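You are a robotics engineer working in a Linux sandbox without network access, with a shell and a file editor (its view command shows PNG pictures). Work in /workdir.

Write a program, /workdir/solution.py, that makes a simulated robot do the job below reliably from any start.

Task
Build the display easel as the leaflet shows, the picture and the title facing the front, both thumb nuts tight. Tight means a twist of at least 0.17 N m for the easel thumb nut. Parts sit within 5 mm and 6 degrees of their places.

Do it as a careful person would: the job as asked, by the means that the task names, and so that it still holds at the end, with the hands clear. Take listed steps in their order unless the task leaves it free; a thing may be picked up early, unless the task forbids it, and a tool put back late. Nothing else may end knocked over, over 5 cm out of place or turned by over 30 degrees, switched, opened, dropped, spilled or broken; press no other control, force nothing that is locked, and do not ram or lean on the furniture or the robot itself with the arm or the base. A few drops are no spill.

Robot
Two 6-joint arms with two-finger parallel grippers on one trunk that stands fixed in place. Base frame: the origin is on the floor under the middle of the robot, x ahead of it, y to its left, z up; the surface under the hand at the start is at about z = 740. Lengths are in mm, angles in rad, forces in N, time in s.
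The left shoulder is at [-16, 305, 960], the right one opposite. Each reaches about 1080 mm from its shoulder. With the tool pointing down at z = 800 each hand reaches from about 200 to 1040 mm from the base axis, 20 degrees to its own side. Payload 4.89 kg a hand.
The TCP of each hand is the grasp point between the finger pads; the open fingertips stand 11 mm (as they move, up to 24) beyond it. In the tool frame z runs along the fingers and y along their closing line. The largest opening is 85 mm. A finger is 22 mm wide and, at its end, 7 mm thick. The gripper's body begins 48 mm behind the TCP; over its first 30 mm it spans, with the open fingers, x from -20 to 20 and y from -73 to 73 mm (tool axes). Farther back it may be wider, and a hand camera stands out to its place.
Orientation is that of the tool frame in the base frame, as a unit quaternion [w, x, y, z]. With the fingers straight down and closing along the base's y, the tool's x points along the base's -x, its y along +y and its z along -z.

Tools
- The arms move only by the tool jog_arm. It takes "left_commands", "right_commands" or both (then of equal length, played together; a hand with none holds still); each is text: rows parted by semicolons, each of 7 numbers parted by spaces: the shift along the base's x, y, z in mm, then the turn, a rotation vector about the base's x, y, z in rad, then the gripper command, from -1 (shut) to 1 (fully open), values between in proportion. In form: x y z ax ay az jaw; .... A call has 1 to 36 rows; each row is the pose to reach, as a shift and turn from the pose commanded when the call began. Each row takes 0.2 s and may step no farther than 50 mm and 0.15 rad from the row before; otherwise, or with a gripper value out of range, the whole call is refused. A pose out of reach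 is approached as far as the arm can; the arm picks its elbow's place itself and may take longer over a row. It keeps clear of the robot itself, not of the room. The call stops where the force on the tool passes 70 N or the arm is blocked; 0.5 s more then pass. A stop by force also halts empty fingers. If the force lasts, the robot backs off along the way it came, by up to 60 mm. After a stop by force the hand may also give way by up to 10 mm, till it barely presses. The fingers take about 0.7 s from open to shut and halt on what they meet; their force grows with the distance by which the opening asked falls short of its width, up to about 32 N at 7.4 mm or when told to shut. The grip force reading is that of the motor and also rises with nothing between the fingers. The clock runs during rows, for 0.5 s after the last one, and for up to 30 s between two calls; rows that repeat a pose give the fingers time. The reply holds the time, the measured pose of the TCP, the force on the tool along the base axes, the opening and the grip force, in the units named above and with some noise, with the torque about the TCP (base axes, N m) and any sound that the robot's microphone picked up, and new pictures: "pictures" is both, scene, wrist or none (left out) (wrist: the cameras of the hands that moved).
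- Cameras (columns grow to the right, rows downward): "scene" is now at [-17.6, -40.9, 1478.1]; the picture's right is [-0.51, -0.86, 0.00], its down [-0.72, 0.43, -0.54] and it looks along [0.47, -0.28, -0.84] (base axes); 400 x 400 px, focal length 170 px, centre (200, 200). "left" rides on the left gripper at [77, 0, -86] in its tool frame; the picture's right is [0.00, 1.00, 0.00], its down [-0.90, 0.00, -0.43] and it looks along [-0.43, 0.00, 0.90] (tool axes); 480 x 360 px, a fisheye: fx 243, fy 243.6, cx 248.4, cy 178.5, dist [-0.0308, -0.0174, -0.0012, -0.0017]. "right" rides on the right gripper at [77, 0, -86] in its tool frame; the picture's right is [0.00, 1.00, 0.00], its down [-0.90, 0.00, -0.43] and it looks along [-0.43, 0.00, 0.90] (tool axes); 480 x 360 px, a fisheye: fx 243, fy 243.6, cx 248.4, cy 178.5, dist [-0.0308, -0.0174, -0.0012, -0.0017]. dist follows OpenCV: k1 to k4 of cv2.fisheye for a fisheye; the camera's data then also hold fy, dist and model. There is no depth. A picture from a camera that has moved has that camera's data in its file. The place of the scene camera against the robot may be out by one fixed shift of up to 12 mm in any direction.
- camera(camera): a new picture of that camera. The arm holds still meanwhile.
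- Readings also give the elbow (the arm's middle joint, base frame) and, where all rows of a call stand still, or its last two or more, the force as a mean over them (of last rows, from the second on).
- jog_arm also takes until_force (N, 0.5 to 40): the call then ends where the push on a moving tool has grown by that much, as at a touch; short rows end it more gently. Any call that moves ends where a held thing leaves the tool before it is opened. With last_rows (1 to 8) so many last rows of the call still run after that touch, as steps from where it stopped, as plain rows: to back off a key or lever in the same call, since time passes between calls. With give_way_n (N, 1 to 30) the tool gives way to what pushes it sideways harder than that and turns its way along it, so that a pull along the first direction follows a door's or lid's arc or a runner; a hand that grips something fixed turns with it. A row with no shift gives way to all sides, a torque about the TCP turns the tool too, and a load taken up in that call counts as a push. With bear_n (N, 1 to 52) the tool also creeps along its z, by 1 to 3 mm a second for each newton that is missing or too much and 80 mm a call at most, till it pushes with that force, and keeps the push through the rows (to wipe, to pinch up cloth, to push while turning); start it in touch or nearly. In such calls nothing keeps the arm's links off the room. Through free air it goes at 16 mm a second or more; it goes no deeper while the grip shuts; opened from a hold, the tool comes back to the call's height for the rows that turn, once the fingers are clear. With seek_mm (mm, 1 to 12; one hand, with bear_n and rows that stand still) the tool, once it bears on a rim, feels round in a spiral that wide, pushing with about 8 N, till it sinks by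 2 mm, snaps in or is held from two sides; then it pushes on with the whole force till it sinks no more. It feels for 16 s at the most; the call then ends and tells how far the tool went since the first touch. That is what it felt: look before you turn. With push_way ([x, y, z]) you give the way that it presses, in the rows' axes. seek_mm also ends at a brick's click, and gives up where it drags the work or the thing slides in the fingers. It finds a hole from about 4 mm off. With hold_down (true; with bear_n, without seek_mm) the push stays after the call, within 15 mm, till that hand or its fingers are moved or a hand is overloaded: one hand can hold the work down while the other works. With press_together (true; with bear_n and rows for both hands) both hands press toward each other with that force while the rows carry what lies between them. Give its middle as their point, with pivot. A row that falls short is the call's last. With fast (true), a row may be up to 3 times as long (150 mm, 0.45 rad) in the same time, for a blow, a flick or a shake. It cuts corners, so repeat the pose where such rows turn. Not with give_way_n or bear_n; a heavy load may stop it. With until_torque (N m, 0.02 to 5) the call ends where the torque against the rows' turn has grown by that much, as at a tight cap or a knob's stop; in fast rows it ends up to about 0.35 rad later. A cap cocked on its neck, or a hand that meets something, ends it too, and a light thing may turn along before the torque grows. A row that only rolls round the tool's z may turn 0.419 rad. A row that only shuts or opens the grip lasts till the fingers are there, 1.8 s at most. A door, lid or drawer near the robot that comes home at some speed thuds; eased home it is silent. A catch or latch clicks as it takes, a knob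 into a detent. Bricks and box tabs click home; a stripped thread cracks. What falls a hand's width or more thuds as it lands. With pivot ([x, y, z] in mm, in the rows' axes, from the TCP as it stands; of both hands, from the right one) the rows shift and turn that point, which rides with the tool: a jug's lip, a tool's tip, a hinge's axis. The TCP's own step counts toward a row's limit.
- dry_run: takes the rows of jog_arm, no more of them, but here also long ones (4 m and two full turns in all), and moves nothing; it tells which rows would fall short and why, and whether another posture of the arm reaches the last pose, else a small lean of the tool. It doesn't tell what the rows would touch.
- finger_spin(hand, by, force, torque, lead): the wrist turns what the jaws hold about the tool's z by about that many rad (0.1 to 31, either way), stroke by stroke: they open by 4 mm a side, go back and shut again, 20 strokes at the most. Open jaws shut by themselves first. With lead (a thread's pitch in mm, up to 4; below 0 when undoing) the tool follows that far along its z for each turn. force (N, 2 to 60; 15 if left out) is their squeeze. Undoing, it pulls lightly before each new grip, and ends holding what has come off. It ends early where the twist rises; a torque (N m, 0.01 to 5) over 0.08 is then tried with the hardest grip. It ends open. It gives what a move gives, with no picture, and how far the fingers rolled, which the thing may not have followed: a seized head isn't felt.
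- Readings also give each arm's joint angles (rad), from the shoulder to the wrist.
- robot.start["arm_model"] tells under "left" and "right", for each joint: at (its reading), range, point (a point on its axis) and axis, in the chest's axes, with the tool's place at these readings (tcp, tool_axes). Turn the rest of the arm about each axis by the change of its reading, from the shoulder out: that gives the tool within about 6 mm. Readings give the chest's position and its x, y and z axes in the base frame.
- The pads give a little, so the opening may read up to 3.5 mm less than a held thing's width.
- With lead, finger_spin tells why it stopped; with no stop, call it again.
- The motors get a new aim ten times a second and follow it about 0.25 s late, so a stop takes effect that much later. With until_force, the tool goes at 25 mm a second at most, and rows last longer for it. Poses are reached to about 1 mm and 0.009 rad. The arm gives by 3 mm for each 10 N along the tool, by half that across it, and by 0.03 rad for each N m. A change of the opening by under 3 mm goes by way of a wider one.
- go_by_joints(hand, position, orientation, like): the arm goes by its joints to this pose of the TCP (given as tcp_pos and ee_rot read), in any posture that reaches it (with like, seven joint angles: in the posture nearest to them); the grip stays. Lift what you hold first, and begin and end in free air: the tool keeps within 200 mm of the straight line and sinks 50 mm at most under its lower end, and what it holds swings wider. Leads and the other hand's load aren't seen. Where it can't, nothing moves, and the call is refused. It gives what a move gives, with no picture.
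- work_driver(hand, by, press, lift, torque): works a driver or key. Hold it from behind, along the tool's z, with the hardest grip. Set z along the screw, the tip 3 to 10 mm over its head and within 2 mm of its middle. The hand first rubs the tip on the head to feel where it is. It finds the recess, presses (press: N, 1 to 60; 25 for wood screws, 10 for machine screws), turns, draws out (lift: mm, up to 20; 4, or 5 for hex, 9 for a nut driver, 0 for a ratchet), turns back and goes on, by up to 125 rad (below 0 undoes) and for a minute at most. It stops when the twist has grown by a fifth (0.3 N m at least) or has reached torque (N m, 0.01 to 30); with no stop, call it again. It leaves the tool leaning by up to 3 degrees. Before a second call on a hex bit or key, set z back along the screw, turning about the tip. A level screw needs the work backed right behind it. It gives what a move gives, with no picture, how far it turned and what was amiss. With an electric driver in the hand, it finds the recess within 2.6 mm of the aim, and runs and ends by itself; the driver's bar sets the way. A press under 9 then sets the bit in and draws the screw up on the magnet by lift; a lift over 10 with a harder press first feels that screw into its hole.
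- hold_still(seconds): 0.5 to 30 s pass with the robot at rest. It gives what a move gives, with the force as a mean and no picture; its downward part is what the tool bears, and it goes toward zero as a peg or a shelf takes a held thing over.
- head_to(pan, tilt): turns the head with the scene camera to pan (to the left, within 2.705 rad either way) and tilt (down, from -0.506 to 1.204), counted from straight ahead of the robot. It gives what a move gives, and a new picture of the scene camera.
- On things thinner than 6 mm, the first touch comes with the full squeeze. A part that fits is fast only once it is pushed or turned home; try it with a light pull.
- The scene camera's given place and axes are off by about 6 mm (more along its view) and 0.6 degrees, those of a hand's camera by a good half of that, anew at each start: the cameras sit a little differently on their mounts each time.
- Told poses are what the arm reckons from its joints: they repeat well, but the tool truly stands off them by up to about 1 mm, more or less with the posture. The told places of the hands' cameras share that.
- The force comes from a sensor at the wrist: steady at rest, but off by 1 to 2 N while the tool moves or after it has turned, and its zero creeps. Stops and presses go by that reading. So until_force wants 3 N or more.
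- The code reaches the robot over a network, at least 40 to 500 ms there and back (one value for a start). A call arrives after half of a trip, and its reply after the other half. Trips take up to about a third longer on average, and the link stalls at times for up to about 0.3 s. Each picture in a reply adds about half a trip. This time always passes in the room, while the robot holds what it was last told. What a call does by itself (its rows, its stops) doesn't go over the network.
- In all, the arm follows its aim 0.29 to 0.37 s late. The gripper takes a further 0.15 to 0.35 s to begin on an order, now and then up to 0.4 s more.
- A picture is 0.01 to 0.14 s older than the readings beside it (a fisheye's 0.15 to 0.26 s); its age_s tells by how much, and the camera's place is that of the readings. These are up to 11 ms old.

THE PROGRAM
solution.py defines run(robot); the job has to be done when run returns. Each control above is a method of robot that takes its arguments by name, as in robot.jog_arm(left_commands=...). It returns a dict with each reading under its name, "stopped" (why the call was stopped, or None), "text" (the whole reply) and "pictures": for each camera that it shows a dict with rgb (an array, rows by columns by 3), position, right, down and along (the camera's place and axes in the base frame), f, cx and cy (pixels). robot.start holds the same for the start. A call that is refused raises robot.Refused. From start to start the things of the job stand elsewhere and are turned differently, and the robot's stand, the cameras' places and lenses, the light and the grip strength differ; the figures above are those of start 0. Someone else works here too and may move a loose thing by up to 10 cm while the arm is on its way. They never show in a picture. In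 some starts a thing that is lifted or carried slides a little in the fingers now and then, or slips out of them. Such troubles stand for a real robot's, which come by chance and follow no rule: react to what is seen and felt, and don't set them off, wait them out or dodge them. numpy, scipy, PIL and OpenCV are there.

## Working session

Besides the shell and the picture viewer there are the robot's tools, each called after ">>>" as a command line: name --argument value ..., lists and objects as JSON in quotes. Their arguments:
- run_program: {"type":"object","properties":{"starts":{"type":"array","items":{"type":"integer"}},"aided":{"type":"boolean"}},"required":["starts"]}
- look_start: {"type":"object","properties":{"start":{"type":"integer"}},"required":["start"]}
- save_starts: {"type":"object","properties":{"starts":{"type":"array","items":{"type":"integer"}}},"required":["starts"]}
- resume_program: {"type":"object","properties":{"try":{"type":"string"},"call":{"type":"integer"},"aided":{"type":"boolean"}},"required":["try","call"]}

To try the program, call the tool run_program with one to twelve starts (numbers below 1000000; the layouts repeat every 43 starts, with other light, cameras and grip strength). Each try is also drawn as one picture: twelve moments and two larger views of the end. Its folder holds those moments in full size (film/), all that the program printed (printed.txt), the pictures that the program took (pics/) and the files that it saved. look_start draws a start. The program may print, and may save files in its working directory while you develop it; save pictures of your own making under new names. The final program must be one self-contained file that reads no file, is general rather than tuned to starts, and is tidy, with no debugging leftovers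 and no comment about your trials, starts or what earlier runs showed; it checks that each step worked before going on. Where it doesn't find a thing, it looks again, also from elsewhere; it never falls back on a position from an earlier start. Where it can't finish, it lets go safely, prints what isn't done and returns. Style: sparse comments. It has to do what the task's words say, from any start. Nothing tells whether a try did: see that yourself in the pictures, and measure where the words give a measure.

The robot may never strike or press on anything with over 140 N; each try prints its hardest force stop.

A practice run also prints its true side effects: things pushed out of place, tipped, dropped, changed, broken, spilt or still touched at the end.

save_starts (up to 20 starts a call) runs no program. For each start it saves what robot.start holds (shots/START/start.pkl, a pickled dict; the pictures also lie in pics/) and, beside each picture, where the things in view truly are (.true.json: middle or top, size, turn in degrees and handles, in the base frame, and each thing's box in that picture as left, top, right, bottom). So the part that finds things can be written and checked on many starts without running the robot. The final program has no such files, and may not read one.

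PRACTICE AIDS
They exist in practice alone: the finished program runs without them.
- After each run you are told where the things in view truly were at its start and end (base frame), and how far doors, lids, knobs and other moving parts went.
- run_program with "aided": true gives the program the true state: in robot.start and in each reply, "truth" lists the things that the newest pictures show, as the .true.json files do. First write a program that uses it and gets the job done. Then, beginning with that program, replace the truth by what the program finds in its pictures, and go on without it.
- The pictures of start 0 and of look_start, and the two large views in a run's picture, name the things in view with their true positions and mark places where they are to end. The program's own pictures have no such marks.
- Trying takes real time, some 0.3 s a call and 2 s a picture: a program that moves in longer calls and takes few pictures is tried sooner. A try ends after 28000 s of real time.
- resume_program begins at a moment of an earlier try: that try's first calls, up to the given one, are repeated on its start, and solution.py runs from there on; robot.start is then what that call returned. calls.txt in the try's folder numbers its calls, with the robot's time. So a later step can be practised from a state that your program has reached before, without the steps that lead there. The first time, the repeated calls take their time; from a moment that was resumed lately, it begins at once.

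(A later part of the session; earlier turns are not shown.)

```bash
cd /workdir && cat src/e_find.py src/f_cell.py
```

```text
# ---------------------------------------------------------------- finding things

TABLE_HEIGHT = 740.0


def calibrate(camera, views):
    """Finds how the camera sits on the hand from where it sees the open gripper."""
    plain = [View(v.data, Camera(MOUNT)) for v in views]
    gripper = Body(GRIPPER, MOUNT @ inv(camera.mount), held=True)
    slack = [6, 6, 6, 0.006, 0.006, 0.006]
    if camera.mount is MOUNT:
        search(gripper, plain[:1], {0: (7, 1), 1: (7, 1), 2: (13.5, 1.5)}, slack, pivot=MOUNT)
    fit(gripper, plain, slack, pivot=MOUNT, reaches=(3, 2, 2))
    camera.mount = inv(gripper.T) @ MOUNT


def true_up(views, bodies, others):
    """Adjusts the hand cameras' mounts and the poses of level bodies together, till all views agree."""
    cameras = list(dict.fromkeys(v.camera for v in views))
    gripper = Body(GRIPPER, np.eye(4), held=True)
    slack = np.r_[[5, 5, 5, 0.007, 0.007, 0.007] * len(cameras), [5, 5, 0.1] * len(bodies), [0.5] * 3 * len(views), 2]
    columns = np.split(np.arange(len(slack)), np.cumsum([6] * len(cameras) + [3] * (len(bodies) + len(views))))
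    at, total = dict(zip(cameras + bodies + views, columns)), np.zeros(len(slack))
    for reach in (4, 3, 2, 2, 2):
        H, g = np.diag(slack ** -2.0), -total / slack ** 2
        for view, body in itertools.product(views, bodies + [gripper]):
            o = Outline(body, view, () if body.held else others)
            if not len(o.points):
                continue
            o.find_edges(reach)
            w = o.weights * o.sharp / (1 + (o.misses() / (0.3 * reach)) ** 2) ** 1.5
            J = np.zeros((len(w), len(slack)))
            J[:, at[view.camera]] = -o.lever(view.eye)
            if not body.held:
                J[:, at[body]], J[:, at[view]] = o.lever(pose(body.middle))[:, [0, 1, 5]], -o.gradient
                J[:, -1] = o.gradient[:, 2]
            H, g = H + J.T @ (J * w[:, None]), g + J.T @ (w * o.misses())
        step = np.linalg.solve(H, g)
        total += step
        for camera in cameras:
            camera.mount = camera.mount @ nudge(step[at[camera]])
        for body in bodies:
            body.T = pose([*step[at[body]][:2], step[-1]]) @ about(body.middle, step[at[body]] * Z) @ body.T
        for view in views:
            view.tool = pose(step[at[view]]) @ view.tool


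def from_above(view, plane, half, step):
    """The view as a map of a plane, with where the map is valid. Rows run along y and columns along x."""
    x, y = np.meshgrid(*[np.arange(-h, h + step / 2, step) for h in half])
    points = put(plane, np.stack([x, y, 0 * x], -1))
    uv = view.project(points).astype(np.float32)
    colours = cv2.remap(cv2.GaussianBlur(view.colours, (0, 0), 0.6), uv[..., 0], uv[..., 1], cv2.INTER_LINEAR)
    return colours, view.clear[view.pixels(uv)], points


def coolness(colours):
    return np.log((colours[..., 2] + 6) / (colours[..., 0] + 6))


def bluest(views, poses, blue, other):
    """The pose at which the points in blue best show the table's colour, and their mates in other do not."""
    score = 0
    for view in views:
        tint = np.clip(1.5 - abs(coolness(cv2.blur(view.colours, (3, 3))) - coolness(200 * BLUE)) / 0.2, 0, 1)
        a, b = (view.pixels(view.project(put(poses, points))) for points in (blue, other))
        score = score + ((tint[a] - tint[b]) * view.clear[a] * view.clear[b]).sum(1)
    return poses[score.argmax()]


def scatter(x, y, yaw):
    """All level poses on a grid; each argument is (how far, step)."""
    grid = np.array(list(itertools.product(*[np.arange(-far, far + by / 2, by) for far, by in (x, y, yaw)])))
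    return pose(grid * [1, 1, 0], grid * Z)


def find_table(views):
    """The table top: x runs to the wall at its right, y away from the robot. Also balances the cameras' colours."""
    plane, step = pose((600, 0, TABLE_HEIGHT)), 10
    votes = 0
    for view in views:
        colours, valid, points = from_above(view, plane, (1100, 1200), step)
        cool = coolness(colours)
        votes = votes + valid * np.where(cool > np.percentile(cool[valid], 95) - 0.2, 1.0, -0.3)
    best = -np.inf, None
    x, y = np.meshgrid(*[np.arange(-56, 57) * step] * 2)
    for yaw in np.arange(-180, 0, 3) * DEG:
        out = np.maximum(abs(x * np.cos(yaw) + y * np.sin(yaw)) - TABLE.high[0],
                         abs(y * np.cos(yaw) - x * np.sin(yaw)) - TABLE.high[1])
        score = cv2.filter2D(votes, -1, np.select([out < -50, out < 0, out < 50], [0.5, 1.0, -1.0]))
        if score.max() > best[0]:
            best = score.max(), pose(points[np.unravel_index(score.argmax(), score.shape)], yaw * Z)
    for view in views:
        colours, valid, _ = from_above(view, best[1], TABLE.high[:2] - [100, 20], 6)
        cool = coolness(colours[valid])
        if len(cool) > 200:
            view.camera.gain = BLUE / unit(np.median(colours[valid][cool > np.percentile(cool, 90) - 0.2], 0))
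    rim = TABLE.samples[::3, :3]
    out = 16 * np.cross(TABLE.samples[::3, 3:6], Z)
    table = Body(TABLE, bluest(views, best[1] @ scatter((140, 10), (60, 10), (3 * DEG, DEG)), rim - out, rim + out))
    return search(table, views[1:], {0: (24, 4), 1: (24, 4), 5: (3 * DEG, DEG)}, [10, 10, 0, 0, 0, 0.05])


def find_leaflet(table, views):
    """The sheet that leans at the back of the table; its origin is the middle of its lower edge."""
    lean = turned(LEAFLET_LEAN * X)
    low = LEAFLET.samples[LEAFLET.samples[:, 1] < 90]
    rim, out = put(lean, low[:, :3]), put(lean, 8 * np.cross(low[:, 3:6], Z))
    poses = table.T @ pose((0, 105, 0)) @ scatter((170, 10), (70, 7), (12 * DEG, 2 * DEG))
    leaflet = Body(LEAFLET, bluest(views, poses, rim + out, rim - out) @ lean)
    return search(leaflet, views, {0: (8, 2), 1: (8, 2), 5: (2 * DEG, DEG)}, [10, 10, 0, 0, 0, 0.05], pivot=inv(lean))


# A hue is log(red / green) and log(blue / green), then how far each may be out.
DARK_WOOD, LIGHT_WOOD, BRASS = (0.21, -0.14, 0.12, 0.11), (0.14, -0.27, 0.11, 0.12), (0.11, -0.6, 0.16, 0.22)
HUES = {PLINTH: DARK_WOOD, PICTURE: (-0.14, 0.11, 0.07, 0.07), LEDGE: LIGHT_WOOD, POST: LIGHT_WOOD,
        CLAMP: (-0.35, -0.04, 0.12, 0.1), RAIL: DARK_WOOD, TITLE: BRASS, NUT: BRASS,
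        PEG: (-0.02, 0.04, 0.12, 0.11), WASHER: (-0.1, 0.06, 0.08, 0.07)}
# The ways a part can lie, as turns in degrees; the usual one first.
LIES = {PLINTH: [(0, 0, 0)], PICTURE: [(0, 0, 0), (90, 0, 0)], POST: [(-90, 0, 0), (0, 90, 0)],
        LEDGE: [(0, 0, 0), (90, 0, 0), (180, 0, 0)], CLAMP: [(0, 0, 0), (90, 0, 0), (180, 0, 0)],
        RAIL: [(0, 0, 0), (90, 0, 0)], TITLE: [(0, 0, 0), (-90, 0, 0), (130.6, 0, 0)],
        NUT: [(0, 0, 0), (90, 0, 0)], PEG: [(0, 0, 0), (0, 90, 0)], WASHER: [(0, 0, 0)]}
LOPSIDED = PLINTH, POST, TITLE


def shows(view, hue):
    """How well each pixel has the hue."""
    red, green, blue = np.moveaxis(np.log(cv2.GaussianBlur(view.colours, (0, 0), 1.0) + 6), -1, 0)
    out = ((red - green - hue[0]) / hue[2]) ** 2 + ((np.maximum(blue - green, -0.6) - hue[1]) / hue[3]) ** 2
    return (1 / (1 + out ** 2)).astype(np.float32)


def has_hue(body, view):
    low, high = body.shape.boxes[0]
    inside = low + (high - low) * list(itertools.product((0.25, 0.42, 0.58, 0.75), repeat=3))
    at = view.pixels(view.project(put(body.place(view), inside)))
    return (shows(view, HUES[body.shape])[at] - 0.2) @ view.clear[at] >= 0


def uncovered(view, bodies):
    """The clear pixels that show none of the bodies."""
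    mask = view.clear.astype(np.uint8)
    for body in bodies:
        for low, high in body.shape.boxes:
            cuts = [itertools.pairwise(np.linspace(a, b, 2 + int((b - a) / 60))) for a, b in zip(low, high)]
            blocks = [list(itertools.product(*block)) for block in itertools.product(*cuts)]
            for uv in view.project(put(body.place(view), blocks)):
                if np.ptp(uv, axis=0).max() < 400:
                    cv2.fillConvexPoly(mask, cv2.convexHull(np.round(uv).astype(np.int32)), 0)
    return mask


def level_pivot(body):
    return inv(body.T) @ pose(body.middle)


def level_slack(body, height=0.3):
    return [3, 3, height, 0, 0, 0 if body.shape in (WASHER, NUT) and abs(body.T[2, 2]) > 0.9 else 0.1]


def candidates(shape, lie, maps, table, plinth, count):
    """Poses at which the part, lying that way, would cover a patch of its own hue."""
    step = 2.5
    T = turned(np.multiply(lie, DEG)) @ pose(-shape.middle)
    outline = put(T, shape.samples[:, :3])
    T = raised(T, 6 * (shape is PICTURE and not any(lie)) - outline[:, 2].min())
    x, y = np.meshgrid(*[np.arange(-h, h, step) for h in TABLE.high[:2]])
    floor = put(table.T, np.stack([x, y, 0 * x], -1))
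    if plinth:
        floor[(abs(put(inv(plinth.T), floor)[..., :2]) < PLINTH.high[:2]).all(2), 2] += PLINTH.high[2]
    votes, weights = 0, 0.02
    for view, hue, valid in maps:
        top = floor + 0.9 * np.ptp(outline[:, 2]) * Z + (15 if shape is PICTURE and not any(lie) else 0) * Z
        at, sight = view.pixels(view.project(top.astype(np.float32))), view.eye[:3, 3] - top
        weight = valid[at] * (sight[..., 2] / norm(sight)) ** 4
        votes, weights = votes + weight * hue[at], weights + weight
    chart, scores = (votes / weights).astype(np.float32), []
    radius = int(norm(outline[:, :2]).max() / step) + 6
    yaws = [0] if shape in (WASHER, NUT) and not any(lie) else np.arange(0, 360 if shape is PEG else 180, 4 if radius > 30 else 12)
    for yaw in yaws:
        mask = np.zeros((2 * radius + 1,) * 2, np.uint8)
        for block in put(turned(yaw * DEG * Z) @ T, shape.corners).reshape(-1, 8, 3)[:1 + (shape is PEG)]:
            cv2.fillConvexPoly(mask, cv2.convexHull(np.round(block[:, :2] / step * 0.97 + radius).astype(np.int32)), 1)
        ring = cv2.dilate(mask, np.ones((7, 7), np.uint8)) - mask
        scores.append(cv2.filter2D(chart, -1, mask / mask.sum() - 0.8 * ring / ring.sum(), borderType=cv2.BORDER_CONSTANT))
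    score, turn, found = np.max(scores, 0), np.argmax(scores, 0), []
    while len(found) < count and score.max() > 0.2:
        at = np.unravel_index(score.argmax(), score.shape)
        found.append((score[at], pose(floor[at], (heading(table.T) + yaws[turn[at]] * DEG) * Z) @ T))
        local = put(inv(found[-1][1]), floor * [1, 1, 0] + (floor[at][2] + 3) * Z)
        score[((local > shape.low - 8) & (local < shape.high + 8)).all(2)] = 0
    return found


def faces_back(picture, views):
    """Whether the views show the picture's wooden back on its front side."""
    x, z = np.meshgrid(np.linspace(-55, 55, 9), np.linspace(25, 90, 6))
    votes = 0
    for view in views:
        eye = put(inv(picture.place(view)), view.eye[:3, 3])
        face = np.stack([x, 8 * np.sign(eye[1]) + 0 * x, z], -1)
        at = view.pixels(view.project(put(picture.place(view), face)))
        weight = np.sign(eye[1]) * max(0, abs(eye[1]) - 20) / norm(eye - PICTURE.middle) ** 3
        votes += weight * (view.clear[at] * (shows(view, LIGHT_WOOD)[at] - 0.35)).sum()
    return votes < 0


def find(shape, count, views, table, known, plinth=None, tumbled=False):
    """Up to count parts of this shape that the views show besides the known bodies, the surest first."""
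    cover = [b for b in known if b is not plinth or shape is RAIL]
    maps = [(v, shows(v, HUES[shape]), uncovered(v, cover)) for v in views]
    trials = []
    for lie in LIES[shape][:None if tumbled else 1]:
        for colour, T in candidates(shape, lie, maps, table, plinth, count + (6 if shape is WASHER else 2)):
            middle = put(T, np.mean(shape.boxes[0], 0))
            near = sorted((v for v, _, valid in maps if valid[v.pixels(v.project(put(T, shape.corners)))].any()),
                          key=lambda v: norm(v.eye[:3, 3] - middle))[:5]
            for flip in (0, np.pi) if shape in LOPSIDED or lie[0] == 90 else (0,):
                body = Body(shape, about(middle, flip * Z) @ T)
                slack = level_slack(body)
                swing = 3 / norm(shape.high - shape.middle)
                search(body, near, {0: (10, 2), 1: (10, 2), 5: (2 * swing * (slack[5] > 0), swing)}, slack, known,
                       pivot=level_pivot(body), tries=2)
                body.colour = colour
                TRIALS.append(body)  #D
                if body.seen > 6 and body.match > 0.42 and body.match + 0.5 * colour > 0.72:
                    usual = lie == LIES[shape][0]
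                    trials.append((body.quality + 0.5 * colour + 0.05 * np.log(body.seen) + 0.03 * usual, body))
    found = []
    for _, body in sorted(trials, key=lambda t: -t[0]):
        spheres = body_balls(body)
        if len(found) < count and gap_to([b for b in known + found if b.shape is not STAND], spheres[:, :3], spheres[:, 3]) > -4:
            if shape is PICTURE and faces_back(body, views):
                body.T = body.T @ turned(np.pi * Z)
            found.append(body)
    return found
TRIALS = []  #D

# ---------------------------------------------------------------- the workplace

ROOM = Shape("wall and bench", 1).box((388, -2000, -740), (900, 2000, 2000)).box((-900, 295, -740), (900, 1500, 215))
ROOM.box((-100, 340, 0), (900, 1500, 420))
TRUNK = Shape("robot's trunk", 1).box((-135, -570, 0), (162, 570, 800)).box((-150, -60, 0), (-40, 60, 1650))
TRUNK.box((-150, -100, 1400), (30, 100, 1650))


class Cell:
    """The robot, and what is known of the things round it."""

    def __init__(self, robot):
        self.robot, self.reading = robot, robot.start
        self.arms = [Arm(self, "right"), Arm(self, "left")]
        self.fixed, self.loose, self.built = [], [], []
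        self.table = self.leaflet = self.plinth = None
        self.fallen, self.surveys = set(), 0

    @property
    def obstacles(self):
        return self.fixed + self.loose + self.built

    def call(self, name, **arguments):
        try:
            self.reading = getattr(self.robot, name)(**arguments)
        except self.robot.Refused as refusal:
            raise Trouble(f"{name} was refused: {refusal}")
        return self.reading

    def under(self, part):
        """What the part rests on."""
        foot = put(part.T, part.shape.corners)[:, 2].min()
        below = np.array([[*part.middle[:2], foot - 2]])
        return [self.table] + [b for b in self.loose + self.built if b is not part and gap_to([b], below, 0) < 0]

    def furnish(self, table, leaflet):
        self.table, self.leaflet = table, leaflet
        self.fixed = [table, leaflet, Body(ROOM, table.T), Body(TRUNK, np.eye(4))]

    def get_bearings(self):
        views = [View(self.reading["pictures"]["scene"], Camera(np.eye(4)))] + [arm.view() for arm in self.arms]
        for view in views[1:]:
            calibrate(view.camera, [view])
        table = find_table(views)
        self.furnish(table, find_leaflet(table, views))
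        self.loose = [Body(Shape("anything", 1).box((-390, -300, 0), (390, 300, 120)), table.T)]
        views = views[1:] + self.overview()
        for arm in self.arms:
            calibrate(arm.camera, [v for v in views if v.camera is arm.camera])
        slack = [10, 10, 0, 0, 0, 0.05]
        search(table, views, {0: (24, 3), 1: (9, 3), 5: (DEG, DEG / 2)}, slack, [self.leaflet])
        self.furnish(table, fit(self.leaflet, views, slack, pivot=turned(-LEAFLET_LEAN * X)))
        self.take_stock(views)
        true_up(views, [b for b in self.loose + self.built if b.shape is not STAND], self.loose + self.built)
        self.take_stock(views)

    def look_at(self, point, distances, leans=(0, 15, 30), front=None):
        """A picture of the point, as nearly from the first distance and lean as an arm can take it, or None."""
        options = []
        front = heading(self.table.T if front is None else front) / DEG - 90
        for arm, far, lean, side in itertools.product(self.arms, distances, leans, (0, 30, -30, 60, -60, 90, -90)):
            T = pose(point) @ hand_turn(front + side, lean) @ pose(-MOUNT[:3, 3] - far * Z)
            cost = apart(arm.tool, T)[0] / 5 + abs(side) + 4 * abs(lean - leans[0]) + abs(far - distances[0])
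            options.append((cost + 150 * bool(arm.load), arm, T, arm.opening if arm.load else WIDE))
        for _, arm, T, opening in sorted(options, key=lambda o: o[0]):
            if arm.clearance(T, opening, load=arm.load) > 15 and arm.route(arm.tool, T, opening, arm.load) is not None:
                return arm.look_from(T, None if arm.load else WIDE)
        return None

    def overview(self):
        spots = (220, -50), (220, -230), (-20, -230), (-20, -50), (-250, -50), (-250, -230)
        self.surveys += 1
        shift = (0, 0, 0) if self.surveys % 2 else (25, 70, -40)
        views = [self.look_at(put(self.table.T, np.add((x, y, 0), shift)), (320, 380, 440)) for x, y in spots]
        return [v for v in views if v]

    def take_stock(self, views):
        """Finds every part that is neither built in nor held."""
        if len(self.built) < 2:
            self.built = find(PLINTH, 1, views, self.table, [self.leaflet]) or self.built
            self.plinth = self.built[0] if self.built else None
        used = self.built + [arm.load for arm in self.arms if arm.load]
        self.loose = [b for b in self.loose if b.shape is STAND]
        for shape, count in KIT.items():
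            count -= sum(b.shape is shape for b in used)
            known = [self.leaflet] + used + (self.loose if shape is not PICTURE else [])
            if count > 0:
                for part in find(shape, count, views, self.table, known, self.plinth, shape in self.fallen):
                    self.add(part)
        log('stock', stock(self))  #D

    def add(self, part):
        if part.shape is PICTURE and part.T[2, 2] > 0.9:
            self.loose = [b for b in self.loose if b.shape is not STAND] + [Body(STAND, part.T @ pose(-6 * Z))]
        self.loose.append(part)

    def see_easel(self, views):
        """Moves all that is built to where the views show the plinth; tells whether they did."""
        others = self.built[1:] + self.loose + [arm.load for arm in self.arms if arm.load and arm.camera is views[-1].camera]
        seen = search(Body(PLINTH, self.plinth.T), views, {0: (4, 2), 1: (4, 2)}, [2, 2, 0.5, 0, 0, 0.01], others)
        log(' plinth', (inv(self.plinth.T) @ seen.T)[:3, 3], '%.2f %.2f %.0f' % (heading(seen.T) / DEG, seen.match, seen.seen), err(self, seen))  #D
        if seen.seen > 40 and seen.match < 0.35:
            seen = next(iter(find(PLINTH, 1, views, self.table, [self.leaflet] + others[len(self.built) - 1:])), seen)
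        if seen.seen > 40 and seen.match > 0.45:
            change = seen.T @ inv(self.plinth.T)
            for body in self.built:
                body.T = change @ body.T
        return seen.seen <= 40 or seen.match > 0.3
```

```bash
cd /workdir && cat src/g_plan.py src/h_work.py
```

```text
# ---------------------------------------------------------------- planning

HOVER = 55.0


class Grip:
    """A way to hold a part: T is the tool's pose in the part's frame, with the fingertips at tip."""

    def __init__(self, tip, side, lean, width, cost=0.0):
        self.T = pose(tip) @ hand_turn(side, lean) @ pose(-tip_reach(width) * Z)
        self.width, self.cost = width, cost


def corner_drop(lean):
    """How far the lower corner of a leaning fingertip is below its middle."""
    return 11 * abs(np.sin(lean * DEG))


PLINTH.grips = [Grip((0, 14.5, 26.8), side, 0, 81) for side in (0, 180)]
POST.grips = [Grip((0, 6.5 - corner_drop(90 - lean), 100), -90, lean, 16, abs(lean - 55) / 5)
              for lean in (45, 52, 60, 68, 76)]
PEG.grips = [Grip((0, -10.5, 1.2 + corner_drop(lean)), -90, lean, 20, lean - 26) for lean in (26, 33)]
LEDGE.grips = [Grip((-23.5 * s, 0, 2), 90 - 90 * s, 0, 44) for s in (1, -1)]
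PICTURE.grips = [Grip((16 * s, 0, 76), 90 - 90 * s, 0, 16) for s in (1, -1)]
CLAMP.grips = [Grip((0, 0, 2), side, 0, 30) for side in (0, 180)]
RAIL.grips = [Grip((0, 0, 1.5), side, 0, 24) for side in (0, 180)]
WASHER.grips = [Grip((0, 0, 0.8), side, 0, 22, abs(side + 90) / 10) for side in (-90, -45, -135)]
NUT.grips = [Grip((0, 0, 2), side, 0, 24.5, abs(side + 90) / 10) for side in (-90, -45, -135)]
TITLE.grips = [Grip((0, 2, RECESS_DEPTH + 1.5 + corner_drop(lean)), -90, lean, 64, lean - 16) for lean in (16, 24)]
for _shape, _axis, _count in ((POST, Z, 2), (PEG, Y, 2), (LEDGE, Z, 2), (CLAMP, Z, 2), (RAIL, Z, 2),
                              (WASHER, Z, 12), (NUT, Z, 12)):
    _shape.likenesses = [about(_shape.middle, 2 * np.pi * k / _count * _axis) for k in range(_count)]


class Step:
    """Fitting one part. In the plinth's frame: its seat, the stroke that takes it there, and the hand's way out."""

    def __init__(self, name, shape, seat, stroke, way_out):
        self.name, self.shape, self.seat = name, shape, pose(seat)
        self.travel, self.way, self.way_out = norm(stroke), unit(stroke), np.array(way_out, float)


def leaflet_steps():
    def pair(shape, y, z, *rest):
        return [Step(f"{side} {shape.name}", shape, (x, y, z), *rest) for side, x in (("right", SPAN), ("left", -SPAN))]

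    def single(shape, y, z, *rest):
        return [Step(shape.name, shape, (0, y, z), *rest)]

    foot = PLINTH.high[2] - SOCKET_DEPTH
    shoulder, tip, peg = foot + SHOULDER, foot + STUD_TIP, foot + SLOT - 5
    ledge = peg + 9.7
    picture = ledge + LEDGE.high[2] - GROOVE_DEPTH
    clamp = picture + PICTURE.high[2] - CLAMP_GROOVE_DEPTH
    washer = shoulder + RAIL.high[2]
    nut = washer + WASHER.high[2]
    return (pair(POST, POST_Y, foot, -SOCKET_DEPTH * Z, (0, -20, 22))
            + pair(PEG, POST_Y - 8, peg, 28 * Y, (0, -15, 30))
            + single(LEDGE, POST_Y, ledge, (ledge - shoulder) * Z, (0, 0, 190))
            + single(PICTURE, POST_Y, picture, -GROOVE_DEPTH * Z, (0, 0, 50))
            + single(CLAMP, POST_Y, clamp, (clamp - shoulder) * Z, (0, 0, 50))
            + single(RAIL, POST_Y, shoulder, (shoulder - tip) * Z, (0, 0, 40))
            + pair(WASHER, POST_Y, washer, (washer - tip) * Z, (0, 0, 35))
            + pair(NUT, POST_Y, nut, (nut - tip) * Z, (0, 0, 35))
            + single(TITLE, RECESS_Y, PLINTH.high[2] - RECESS_DEPTH, -RECESS_DEPTH * Z, (0, -20, 35)))


class Hold:
    """One arm with one grip on a part; hand is the tool's pose in the frame of the part as it lies."""

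    def __init__(self, arm, grip, hand, opening, cost):
        self.arm, self.grip, self.hand, self.opening, self.cost = arm, grip, hand, opening, cost
        self.held = hand


def crowding(room):
    return 0.6 * max(0.0, 12 - room)


def hold_for(arm, part, T, grip, likeness=np.eye(4), need=1.5):
    """How the arm would take the part, lying at T, with this grip; None if there is no room."""
    hand = likeness @ grip.T
    at = T @ hand
    if at[2, 2] > -0.6 or abs(at[2, 1]) > 0.2:
        return None
    poses = [at, raised(at, 20), raised(at, HOVER)]
    for play, cost in ((20, 0), (12, 2), (7, 6)):
        opening = min(WIDE, grip.width + play)
        room = arm.clearance(poses, opening, ignore=[part], near=arm.cell.under(part))
        if room > need:
            return Hold(arm, grip, hand, opening, grip.cost + cost + crowding(room) + abs(arm.solve(at)[0, 5]))
        if room < need - 8:
            break
    return None


def stroke_room(arm, step, plinth, grip_pose, width):
    start, end, out = (plinth @ pose(shift) @ step.seat @ grip_pose
                       for shift in (-(step.travel + 35) * step.way, 0 * Z, step.way_out))
    return arm.clearance(lines(start, end, out), width + 16, ignore=arm.cell.built)


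def seatings(cell, step, plinth):
    """The arms and grips with which the step's part can be put in, each with a cost."""
    for arm, grip in itertools.product(cell.arms, step.shape.grips):
        room = stroke_room(arm, step, plinth, grip.T, grip.width)
        if room > 3:
            yield arm, grip, crowding(room) + abs(arm.solve(plinth @ step.seat @ grip.T)[0, 5])


def direct_holds(part, T, seats, need=1.5):
    """The holds on the part, lying at T, that suit one of the seatings."""
    for (arm, grip, cost), likeness in itertools.product(seats, part.shape.likenesses):
        hold = hold_for(arm, part, T, grip, likeness, need)
        if hold:
            hold.cost += cost + norm(arm.tool[:3, 3] - T[:3, 3]) / 200
            hold.held = grip.T
            yield hold


def resting(part):
    """A frame on the part, under its main box with z up and x along it; and that box's size in this frame."""
    low, high = part.shape.boxes[0]
    up = abs(part.T[2, :3]).argmax()
    along, across = sorted({0, 1, 2} - {up}, key=lambda i: part.shape.low[i] - part.shape.high[i])
    z = np.sign(part.T[2, up]) * np.eye(3)[up]
    return frame((low + high - z * (high - low)) / 2, np.eye(3)[along], z), (high - low)[[along, across, up]]


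def plain_holds(cell, part):
    """Ways to lift the part just to set it down elsewhere."""
    level, (length, width, height) = resting(part)
    turns = part.shape.likenesses[:6] if part.shape in (WASHER, NUT) and abs(part.T[2, 2]) > 0.9 else [np.eye(4)]
    grips = [Grip((x, 0, max(1.0, height - 22) + corner_drop(lean)), side, lean, width, abs(lean) / 4 + abs(x) / 8)
             for x in ((0, 45, -45) if length > 150 else (0,)) for side in (0, 180)
             for lean in (0, 12, -12, 26, -26) if abs(lean) < 3 * height]
    if part.shape is PLINTH:
        level, grips = np.eye(4), PLINTH.grips
    holds = [hold_for(arm, part, part.T, grip, turn @ level) for arm in cell.arms for grip in grips for turn in turns]
    return [h for h in holds if h and h.grip.width < WIDE - 3]


def slides(cell, part):
    """Ways to press the fingertips on the part to slide it over the table."""
    level, (length, _, height) = resting(part)
    opening, sides = (70, (90, -90)) if length > 100 else (4, range(0, 360, 45))
    found = []
    for arm, side, lean in itertools.product(cell.arms, sides, (18, -18, 30, -30, 42, -42)):
        corner = 11 * np.sign(lean) * hand_turn(side, lean)[:3, 0]
        grip = Grip(height * Z - corner, side, lean, opening)
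        at = part.T @ level @ grip.T
        room = arm.clearance([at, raised(at, HOVER)], opening, ignore=[part], near=cell.under(part))
        if room > 3:
            found.append(Hold(arm, None, level @ grip.T, opening, 25 + abs(lean) / 4 + 2 * crowding(room)))
    return found


def is_free(cell, part, T, gap):
    """Whether the part would lie on the table at T, that far from all else."""
    corners = put(inv(cell.table.T) @ T, part.shape.corners)
    if (abs(corners[..., :2]) > TABLE.high[:2] - 2 * gap).any():
        return False
    spheres = body_balls(Body(part.shape, np.eye(4)))
    others = [b for b in cell.obstacles if b is not part and b is not cell.table]
    return gap_to(others, put(T, spheres[:, :3]), spheres[:, 3]) > gap


def better_place(cell, part, suits):
    """A hold, and the nearest pose that suits to which it can bring the part; or None."""
    holds = []
    for group in (plain_holds(cell, part), slides(cell, part) if part.shape is not PLINTH else []):
        for arm in cell.arms:
            holds += sorted((h for h in group if h.arm is arm), key=lambda h: h.cost)[:5]
    holds.sort(key=lambda h: h.cost)
    sink = put(part.T, part.shape.corners)[:, 2].min() - TABLE_HEIGHT
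    moves = np.array(list(itertools.product(range(-600, 601, 25), range(-425, 426, 25),
                                            range(-180, 180, 60 if part.shape in (WASHER, NUT) else 20))))
    moves = moves[(abs(moves[:, :2] + put(inv(cell.table.T), part.middle)[:2]) < TABLE.high[:2] - 40).all(1)]
    effort = norm(moves[:, :2]) + abs(moves[:, 2]) * (0.8 if norm(part.shape.high) > 90 else 0.3)
    for x, y, yaw in moves[effort.argsort()[:2500]] if holds else ():
        T = pose(cell.table.T[:3, :3] @ (x, y, -sink * (sink > 4))) @ about(part.middle, yaw * DEG * Z) @ part.T
        if not is_free(cell, part, T, 4 if part.shape is PLINTH else 10):
            continue
        can_slide = abs(yaw) < 50 and sink < 4 and not holds[-1].grip and is_free(cell, part, lines(part.T, T), 0)
        if (holds[0].grip or can_slide) and suits(T):
            for hold in (h for h in holds if h.grip or can_slide):
                at = T @ hold.hand
                poses = [at, raised(at, HOVER)] if hold.grip else lines(part.T @ hold.hand, at, raised(at, HOVER))
                if hold.arm.clearance(poses, hold.opening, ignore=[part], near=[cell.table]) > 2.5:
                    return hold, T
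    return None

# ---------------------------------------------------------------- handling

def confirm(cell, part, view):
    """Trims the pose of a loose part from close by; it may have been moved since it was last seen."""
    shape, others = part.shape, [b for b in cell.loose + cell.built if b is not part]
    middle = put(part.T, np.mean(shape.boxes[0], 0))
    trials = [Body(shape, about(middle, flip * Z) @ part.T) for flip in ((0, np.pi) if shape in LOPSIDED else (0,))]
    for trial in trials:
        search(trial, [view], {0: (6, 1.5), 1: (6, 1.5)}, level_slack(part), others, pivot=level_pivot(trial))
    seen = trials[-1] if trials[-1].quality > trials[0].quality + 0.04 else trials[0]
    log('confirm', shape.name, seen.middle - part.middle, '%.2f %.0f q' % (seen.match, seen.seen), *['%.2f' % t.quality for t in trials], err(cell, seen))  #D
    if seen.match > 0.5 and has_hue(seen, view):
        part.T = seen.T
        if seen is trials[0]:
            return
    else:
        known = [cell.leaflet] + [b for b in others if b.shape is not STAND or shape is not PICTURE]
        found = find(shape, 1, [view], cell.table, known, None if shape is PLINTH else cell.plinth, shape in cell.fallen)
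        if shape is PLINTH:
            part.T = found[0].T if found else part.T
        else:
            cell.loose.remove(part)
            for moved in found:
                cell.add(moved)
    raise Trouble(f"the {shape.name} is not as it was")


def pick(cell, part, hold):
    arm = hold.arm
    confirm(cell, part, arm.look_from(raised(part.T @ hold.hand, HOVER), hold.opening))
    at = part.T @ hold.hand
    drop = min(resting(part)[1][2], 24) + 5
    arm.follow([raised(at, drop)], 16)
    arm.settle(raised(at, drop))
    if arm.reach(-drop * Z, 6) > 2.5:
        note(arm, 'met')  #D
        arm.follow([raised(at, HOVER)], 16)
        raise Trouble(f"the fingers met something on the way to the {part.shape.name}")
    arm.set_opening(0)
    note(arm, 'shut')  #D
    if not -3.6 < arm.opening - hold.grip.width < 2:
        arm.set_opening(max(hold.opening, arm.opening + 8))
        arm.follow([raised(at, HOVER)], 16)
        raise Trouble(f"the fingers missed the {part.shape.name}")
    arm.load = Body(part.shape, pose((inv(arm.tool) @ at)[:3, 3] * [1, 0, 1]) @ inv(hold.held), held=True)
    arm.load.width, arm.load.source = arm.opening, arm.tool @ arm.load.T
    (cell.built if part.shape is PLINTH else cell.loose).remove(part)
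    arm.follow([raised(arm.aim, 35)], 12, pictures="wrist")
    see_load(arm, arm.view())


def let_go(arm, play, way_out, **options):
    arm.aim, arm.load = arm.tool, None
    arm.set_opening(arm.opening + play)
    arm.follow([pose(way_out) @ arm.aim], 14, **options)


def set_down(cell, arm, T, play=12):
    part = Body(arm.load.shape, T)
    see_load(arm, arm.look_from(raised(T, 35) @ inv(arm.load.T)))
    arm.follow([raised(T, 22) @ inv(arm.load.T)], 12)
    arm.reach(-23 * Z, 5, 2)
    note(arm, 'down')  #D
    if part.shape is PLINTH:
        cell.plinth, cell.built = part, [part]
    else:
        cell.add(part)
    let_go(arm, play, HOVER * Z)


def slide(cell, part, hold, T):
    arm = hold.arm
    confirm(cell, part, arm.look_from(raised(part.T @ hold.hand, HOVER), hold.opening))
    arm.follow([raised(part.T @ hold.hand, 8)], 16)
    arm.reach(-16 * Z, 5, 1.5)
    note(arm, 'touch')  #D
    end = T @ inv(part.T) @ arm.aim
    count = int(np.clip(apart(arm.aim, end)[0] / 6, 12, 34))
    arm.jog(blend(arm.aim, end, np.r_[0, np.linspace(0, 1, count)]), bear_n=6, push_way=[0, 0, -1])
    note(arm, 'slid')  #D
    part.T = T
    arm.follow([raised(arm.aim, HOVER)], 16)
    log(err(cell, part))  #D


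def rearrange(cell, part, suits):
    """Brings the part to a pose that suits, or else clears its nearest neighbour out of the way."""
    plan = better_place(cell, part, suits)
    spheres = body_balls(part)
    neighbours = [b for b in cell.loose if b is not part and b.shape not in (PICTURE, STAND)]
    neighbours.sort(key=lambda b: norm(spheres[:, :3] - b.middle).min())
    while plan is None and neighbours:
        part = neighbours.pop(0)
        plan = better_place(cell, part, lambda T: norm(spheres[:, :3] - put(T, part.shape.middle)).min() > 230)
    if plan is None:
        raise Trouble("no part can be moved to make room")
    hold, T = plan
    log('rearrange', part.shape.name, hold.arm.name, 'carry' if hold.grip else 'slide', put(T, part.shape.middle) - part.middle, rotvec(T @ inv(part.T)) / DEG)  #D
    if hold.grip:
        pick(cell, part, hold)
        set_down(cell, hold.arm, T, hold.opening - hold.grip.width)
    else:
        slide(cell, part, hold, T)


def see_load(arm, view):
    """Trims the pose of the held part, which may have slid in the fingers."""
    load, others = arm.load, arm.cell.built[1:]
    pivot = inv(load.T) @ pose(15 * Z)
    swing = min(0.08, 2.5 / norm(load.shape.high - load.shape.middle))
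    same = fit(Body(load.shape, load.T, True), [view], [0.6, 0.3, 0.5, 0.002, 0.1 * swing, 0.002], others,
               pivot=pivot, reaches=(3, 2, 2))
    turns = {} if load.shape in (WASHER, NUT) and same.match > 0.7 else {4: (0.25, swing)}
    slid = search(Body(load.shape, load.T, True), [view], {0: (9, 1.5), 2: (9, 1.5), **turns},
                  [3, 0.3, 3, 0.002, swing, 0.002], others, pivot=pivot)
    D, E = (pose(-15 * Z) @ b.T @ inv(load.T) @ pose(15 * Z) for b in (same, slid))  #D
    load.T = slid.T if slid.quality > same.quality + 0.15 and slid.match > 0.6 else same.T
    log(' inhand #%d' % len(LOG), D[:3, 3], '%.1f m%.2f q%.2f s%.0f' % (rotvec(D)[1] / DEG, same.match, same.quality, same.seen), 'SLID' if load.T is slid.T else '|', E[[0, 2], 3], '%.1f q%.2f' % (rotvec(E)[1] / DEG, slid.quality), err(arm.cell, Body(load.shape, arm.tool @ load.T)))  #D


# ---------------------------------------------------------------- building

def post_tops(cell, views, load):
    """Trims where the posts' studs stand."""
    for post in (b for b in cell.built if b.shape is POST):
        others = [b for b in cell.built if b is not post] + [load]
        seen = search(Body(POST, post.T), views, {0: (3, 1), 1: (3, 1)}, [1, 1, 0.5, 0, 0, 0], others,
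                      focus=lambda p: p[:, 2] > SHOULDER - 12)
        log(' stud', (inv(post.T) @ seen.T)[:3, 3], '%.2f %.0f' % (seen.match, seen.seen))  #D
        if seen.match > 0.55 and seen.seen > 10:
            post.T = seen.T


def see_seat(cell, step, arm, views):
    """Where the held part has to end, as the views show it."""
    if not cell.see_easel(views):
        raise Trouble("the plinth is not where it was")
    seat = cell.plinth.T @ step.seat
    if step.shape in (WASHER, NUT):
        post_tops(cell, views, arm.load)
        post = min((b for b in cell.built if b.shape is POST), key=lambda b: norm(b.middle - seat[:3, 3]))
        seat[:2, 3] = post.T[:2, 3]
    return seat


def put_in(cell, step, arm):
    def before(gap):
        return seat @ pose(-(step.travel + gap) * step.way) @ inv(arm.load.T)

    def short():
        return ((put(seat, step.shape.corners) - put(arm.tool @ arm.load.T, step.shape.corners)) @ way).max()

    seat, views = cell.plinth.T @ step.seat, []
    for gap, aside in ((24, 60), (12, 24)) if step.shape in (WASHER, NUT) else ((32, 0), (8, 0)):
        target = before(gap) @ pose(-aside * X)
        if views and apart(arm.tool, target)[0] < 45:
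            arm.follow([target], 10, pictures="wrist")
        else:
            arm.go(target, pictures="wrist")
        views.append(arm.view())
        see_load(arm, views[-1])
        old, seat = seat, see_seat(cell, step, arm, views)
        if apart(old, seat)[0] > 6:
            raise Trouble("the easel has been moved")
    way = seat[:3, :3] @ step.way
    arm.follow([before(4)], 8)
    arm.settle(before(4))
    log(' miss', arm.tool[:3, 3] - before(4)[:3, 3])  #D
    arm.reach((step.travel + 5.5) * way, 6, 2)
    note(arm, 'in %.1f' % short())  #D
    if short() > 2.5 and step.shape not in (NUT, PEG):
        arm.jog([arm.aim] * 3, bear_n=8, seek_mm=3, push_way=list(way))
        note(arm, 'sought %.1f' % short())  #D
        if short() > 2.5:
            arm.reach((short() + 1.5) * way, 5, 2)
            note(arm, 'on %.1f' % short())  #D
    if step.shape is NUT:
        arm.jog([arm.aim] * 3, pictures="wrist")  #D
        log(err(cell, Body(step.shape, seat)))  #D
        arm.load = None
        for _ in range(2):
            cell.call("finger_spin", hand=arm.name, by=31, force=20, torque=0.25, lead=1.5)
            note(arm, 'spun'); log(err(cell, Body(step.shape, seat)))  #D
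    else:
        arm.jog([arm.aim] * 2, pictures="wrist")
        see_load(arm, arm.view())
        log(' at %.1f' % short(), (inv(seat) @ arm.tool @ arm.load.T)[:3, 3], err(cell, Body(step.shape, seat)))  #D
        if short() > 3:
            arm.follow([pose((short() - step.travel - 32) * way) @ arm.aim], 10)
            raise Trouble(f"the {step.name} does not go home")
    let_go(arm, 16, seat[:3, :3] @ step.way_out, pictures="wrist")
    cell.built.append(Body(step.shape, seat))
    seen = fit(Body(step.shape, seat), [arm.view()], [2, 2, 2, 0.02, 0.02, 0.02], cell.built[:-1], pivot=pose(step.shape.middle))  #D
    log(' DONE', err(cell, cell.built[-1]), 'seen', seat[:3, :3].T @ (seen.middle - cell.built[-1].middle), rotvec(inv(seat) @ seen.T) / DEG, '%.2f %.0f' % (seen.match, seen.seen))  #D


def fetch(cell, step):
    """Takes up a part for the step, or does what has to be done before that is possible."""
    parts = [b for b in cell.loose if b.shape is step.shape]
    if not parts:
        return cell.take_stock(cell.overview())
    seats = list(seatings(cell, step, cell.plinth.T))
    if not seats:
        raise Trouble(f"no arm reaches the place of the {step.name}")
    options = [(hold, part) for part in parts for hold in direct_holds(part, part.T, seats)]
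    if options:
        hold, part = min(options, key=lambda o: o[0].cost)
        pick(cell, part, hold)
    else:
        rearrange(cell, parts[0], lambda T: any(direct_holds(parts[0], T, seats, 9)))


def recover(cell):
    for arm in cell.arms:
        if arm.load:
            cell.call("hold_still", seconds=1)
            if arm.opening < arm.load.width - 5:
                cell.fallen.add(arm.load.shape)
                arm.load = None


def do_step(cell, step):
    for _ in range(12):
        try:
            arm = next((a for a in cell.arms if a.load), None)
            if arm:
                return put_in(cell, step, arm)
            fetch(cell, step)
        except Trouble as trouble:
            print(f"{step.name}: {trouble}")
            log('TROUBLE', trouble, '#%d' % len(LOG))  #D
            recover(cell)
    raise Trouble(f"the {step.name} could not be fitted")


def place_plinth(cell, steps):
    """Sees to it that the plinth faces the robot and that every step is within reach."""
    def suits(T):
        return T[:3, 1] @ cell.table.T[:3, 1] > 0.7 and all(any(seatings(cell, step, T)) for step in steps)

    for _ in range(8):
        try:
            if not cell.built:
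                cell.take_stock(cell.overview())
                continue
            confirm(cell, cell.plinth, cell.look_at(cell.plinth.middle - 60 * cell.table.T[:3, 1], (210, 260, 320)))
            if suits(cell.plinth.T):
                return
            rearrange(cell, cell.plinth, suits)
        except Trouble as trouble:
            print(f"plinth: {trouble}")
            log('TROUBLE', trouble, '#%d' % len(LOG))  #D
            recover(cell)
    raise Trouble("the plinth could not be set up")
```

```bash
cd /workdir && cat dev/hook.py dev/x3.py dev/lib.py dev/build.sh tmp/cfg.py dev/t_find.py
```

```text
import pickle
np.set_printoptions(suppress=True,precision=1,linewidth=160)
NAMES={'weighted easel plinth':PLINTH,'easel post':POST,'tusk peg':PEG,'thick washer':WASHER,'wide picture ledge':LEDGE,'display picture':PICTURE,'clamp bar':CLAMP,'head rail':RAIL,'sloped title block':TITLE,'easel thumb nut':NUT,'grooved picture block':STAND}
def truth_bodies(T):
    B=[]
    for t in T:
        s=NAMES.get(t['name'])
        if s is None: continue
        R=turned(Z*t['yaw']*DEG)
        if s is POST and t['tilt']>45: R=R@turned(-X*np.pi/2)
        B.append(Body(s,pose(t['centre'])@R@pose(-s.middle)))
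    return B
LOG=[];STATES={};LF=open('log.txt','w')
def log(*a): print(*a,file=LF,flush=True)
_call=Cell.call
def call(self,name,**kw):
    r=_call(self,name,**kw);LOG.append((name,kw,r));return r
Cell.call=call
def err(cell,b):
    c=[t for t in cell.reading.get('truth') or [] if NAMES.get(t['name']) is b.shape]
    if not c: return ''
    t=min(c,key=lambda t:norm(t['centre']-b.middle))
    return f"true{b.T[:3,:3].T@(t['centre']-b.middle)} y{wrap(t['yaw']-heading(b.T)/DEG,180):.0f} t{t['tilt']}"
def note(arm,tag):
    r=arm.cell.reading;log(' '+tag,'#%d'%len(LOG),arm.name[0],arm.tool[:3,3],'w',arm.opening,'F',arm.force,'M',r[arm.name+'_moment'],*[l.replace("the force on the tool changed by as much as was asked; the commanded pose now lies on the row's line, as far along as the tool got",'touch') for l in r['text'].split('\n') if not l.startswith(('left_','right_','left j','right j','chest','head','time'))])
def keep(cell,k):
    STATES[k]=dict(call=len(LOG),table=cell.table.T,leaflet=cell.leaflet.T,loose=[(b.shape.name,b.T) for b in cell.loose],built=[(b.shape.name,b.T) for b in cell.built],arms=[(a.aim,a.jaw,a.camera.mount,a.camera.gain) for a in cell.arms])
def restore(cell,s):
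    by={x.name:x for x in NAMES.values()}
    cell.furnish(Body(TABLE,s['table']),Body(LEAFLET,s['leaflet']))
    cell.loose=[Body(by[n],T) for n,T in s['loose']];cell.built=[Body(by[n],T) for n,T in s['built']];cell.plinth=cell.built[0]
    for a,v in zip(cell.arms,s['arms']): a.aim,a.jaw,a.camera.mount,a.camera.gain=v
    LOG.extend([('old',{},{})]*s['call'])
def stock(cell):
    B=truth_bodies(cell.reading.get('truth') or []);K=cell.loose+cell.built
    ok=lambda f,b: f.shape is b.shape and norm(f.middle-b.middle)<6 and (f.shape in(WASHER,NUT,STAND) or min(apart(f.T@S,b.T)[1] for S in f.shape.likenesses)<.15)
    return len(K),'MISS',[b.shape.name for b in B if not any(ok(f,b) for f in K)],'FALSE',[(f.shape.name,f.middle) for f in K if B and not any(ok(f,b) for b in B)]
def run(robot):
  try:
    cell=Cell(robot);first=0
    if RESUME:
        first=RESUME[1];restore(cell,pickle.load(open(RESUME[0]+'/log.pkl','rb'))[2][first])
    else:
        cell.get_bearings();place_plinth(cell,leaflet_steps())
    for k,step in list(enumerate(leaflet_steps()))[first:LAST+1]:
        keep(cell,k);log('==',k,step.name,'call',len(LOG));do_step(cell,step)
    keep(cell,LAST+1);log('== end call',len(LOG))
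  except Trouble as e: log('GIVE UP',e);print(e)
  finally: pickle.dump((robot.start,LOG,STATES),open('log.pkl','wb'))
import glob,sys,pickle,os
sys.path.insert(0,'/workdir/dev')
for _f in sorted(glob.glob('/workdir/src/[a-y]_*.py')): exec(compile(open(_f).read(),_f,'exec'))
from mont import mont
log=lambda *a:None;err=note=stock=log;LOG=[]
np.set_printoptions(suppress=True,precision=2,linewidth=160)
NAMES={'weighted easel plinth':PLINTH,'easel post':POST,'tusk peg':PEG,'thick washer':WASHER,'wide picture ledge':LEDGE,'display picture':PICTURE,'clamp bar':CLAMP,'head rail':RAIL,'sloped title block':TITLE,'easel thumb nut':NUT,'grooved picture block':STAND}
def draw(view,bodies,k=3,others=(),crop=None,mask=False):
    im=(255*(view.data['rgb'][...,::-1]/255.)**.75).astype(np.uint8)
    if mask: im[~view.clear,0]=160
    im=cv2.resize(im,None,fx=k,fy=k,interpolation=cv2.INTER_CUBIC);U=[]
    for b in bodies:
        o=Outline(b,view,list(others)+list(bodies))
        for u in o.uv:
            x,y=((u+.5)*k).astype(int); im[y:y+(2 if k>2 else 1),x:x+(2 if k>2 else 1)]=(0,255,0)
        U.append(o.uv)
    if crop and len(U[0]):
        c=np.clip((U[0].mean(0)*k).astype(int),crop,[im.shape[1]-crop,im.shape[0]-crop]); im=im[c[1]-crop:c[1]+crop,c[0]-crop:c[0]+crop]
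    return im
def start(s): return pickle.load(open(f'/workdir/shots/{s}/start.pkl','rb'))
def backproject(view,uv):
    d=view.data;x=(uv[0]-d['cx'])/d['f'];y=(uv[1]-d['cy'])/d['fy'];r=np.hypot(x,y);t=r;k=d['dist']
    for _ in range(20): t=r/(1+k[0]*t**2+k[1]*t**4+k[2]*t**6+k[3]*t**8)
    return view.eye[:3,:3]@np.array([x/r*np.sin(t),y/r*np.sin(t),np.cos(t)])
def tcp(r,h):
    q=r[h+'_ee_rot'];return pose(r[h+'_tcp_pos'],Rotation.from_quat(q[1:]+q[:1]).as_rotvec())
def load(run):
    st,L=pickle.load(open(glob.glob(f'/workdir/runs/{run:03d}_*/log.pkl')[0],'rb'))[:2]
    cams={h:Camera(MOUNT) for h in('right','left')};V={}
    for k,r in enumerate([st]+[l[2] for l in L]):
        for h in cams:
            if h in (r.get('pictures') or {}):
                v=View(r['pictures'][h],cams[h],r[h+'_grip_width']);v.tool[:3,3]=r[h+'_tcp_pos'];v.hand=h;v.reply=r;V[k if k else h]=v
    if 'left' in V and 'right' in V:
        for h in cams: calibrate(cams[h],[V[h]])
        find_table([View(st['pictures']['scene'],Camera(np.eye(4))),V['right'],V['left']])
        for h in cams: calibrate(cams[h],[v for v in list(V.values())[:8] if v.hand==h and v.opening>84])
    return st,L,V
#!/bin/bash
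# usage: build.sh final | build.sh [extra dev files...]
cd /workdir
python3 - "$@" <<'P'
import glob,sys
final=sys.argv[1:]==['final']
parts=[open(f).read().strip('\n') for f in sorted(glob.glob('src/[a-z]_*.py'))+([] if final else sys.argv[1:])]
text='\n\n\n'.join(parts)+'\n'
if final: text=''.join(l for l in text.splitlines(True) if not l.rstrip().endswith('#D'))
open('solution.py','w').write(text)
P
python3 -m py_compile solution.py && wc -l solution.py; rm -rf __pycache__
RESUME=('/workdir/runs/012_start24',6);LAST=12
from lib import *
from layouts import things
from ba import truth_bodies
import time
def judge(tag,V,t,l,B,tumbled=False):
    known=[l];pl=None;o=[];t0=time.time()
    for sh,n in KIT.items():
        TRIALS.clear();F=find(sh,n,V,t,known,pl,tumbled);known+=F
        if sh is PLINTH and F: pl=F[0]
        if sh is PICTURE and F: known.append(Body(STAND,F[0].T@pose(-6*Z)))
        TB=[b for b in B if b.shape is sh]
        def ok(f,b): return norm(f.middle-b.middle)<6 and (sh in(WASHER,NUT) or min(apart(f.T@S,b.T)[1] for S in sh.likenesses)<.15)
        for b in TB:
            if not any(ok(f,b) for f in F): o.append(f'MISS {sh.name} '+' '.join('(m%.2f c%.2f s%.0f)'%(x.match,x.colour,x.seen) for x in TRIALS if ok(x,b)))
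        for f in F:
            if not any(ok(f,b) for b in TB) and len(TB)==n: o.append('FALSE %s m%.2f c%.2f s%.0f d%.0f'%(sh.name,f.match,f.colour,f.seen,min(norm(f.middle-b.middle) for b in TB)))
        for x in TRIALS:
            if len(TB)==n: ST.setdefault(sh.name,[]).append((any(ok(x,b) for b in TB),min(norm(x.middle-b.middle) for b in TB)<30,x.match,x.colour))
    if o: print(tag,'%.0fs'%(time.time()-t0),*o,sep='; ',flush=True)
ST={}
def stats():
    for k,v in ST.items():
        v=np.array(v);P=lambda m,q:np.percentile(v[m][:,2:],q,0).ravel() if m.any() else ''
        print('%-12s'%k,'true',P(v[:,0]>0,[0,10,50]),'flip',P((v[:,0]==0)&(v[:,1]>0),[50,100]),'false',P(v[:,1]==0,[50,100]))
if __name__=='__main__':
  for s in eval(sys.argv[1]):
    d=start(s);c=d['pictures']
    V=[View(c['scene'],Camera(np.eye(4)))]
    for h in('left','right'):
        cam=Camera(MOUNT);v=View(c[h],cam,WIDE);calibrate(cam,[v]);V.append(v)
    t=find_table(V);l=find_leaflet(t,V)
    judge(s,V[1:],t,l,truth_bodies(things(s)))
  stats()
```

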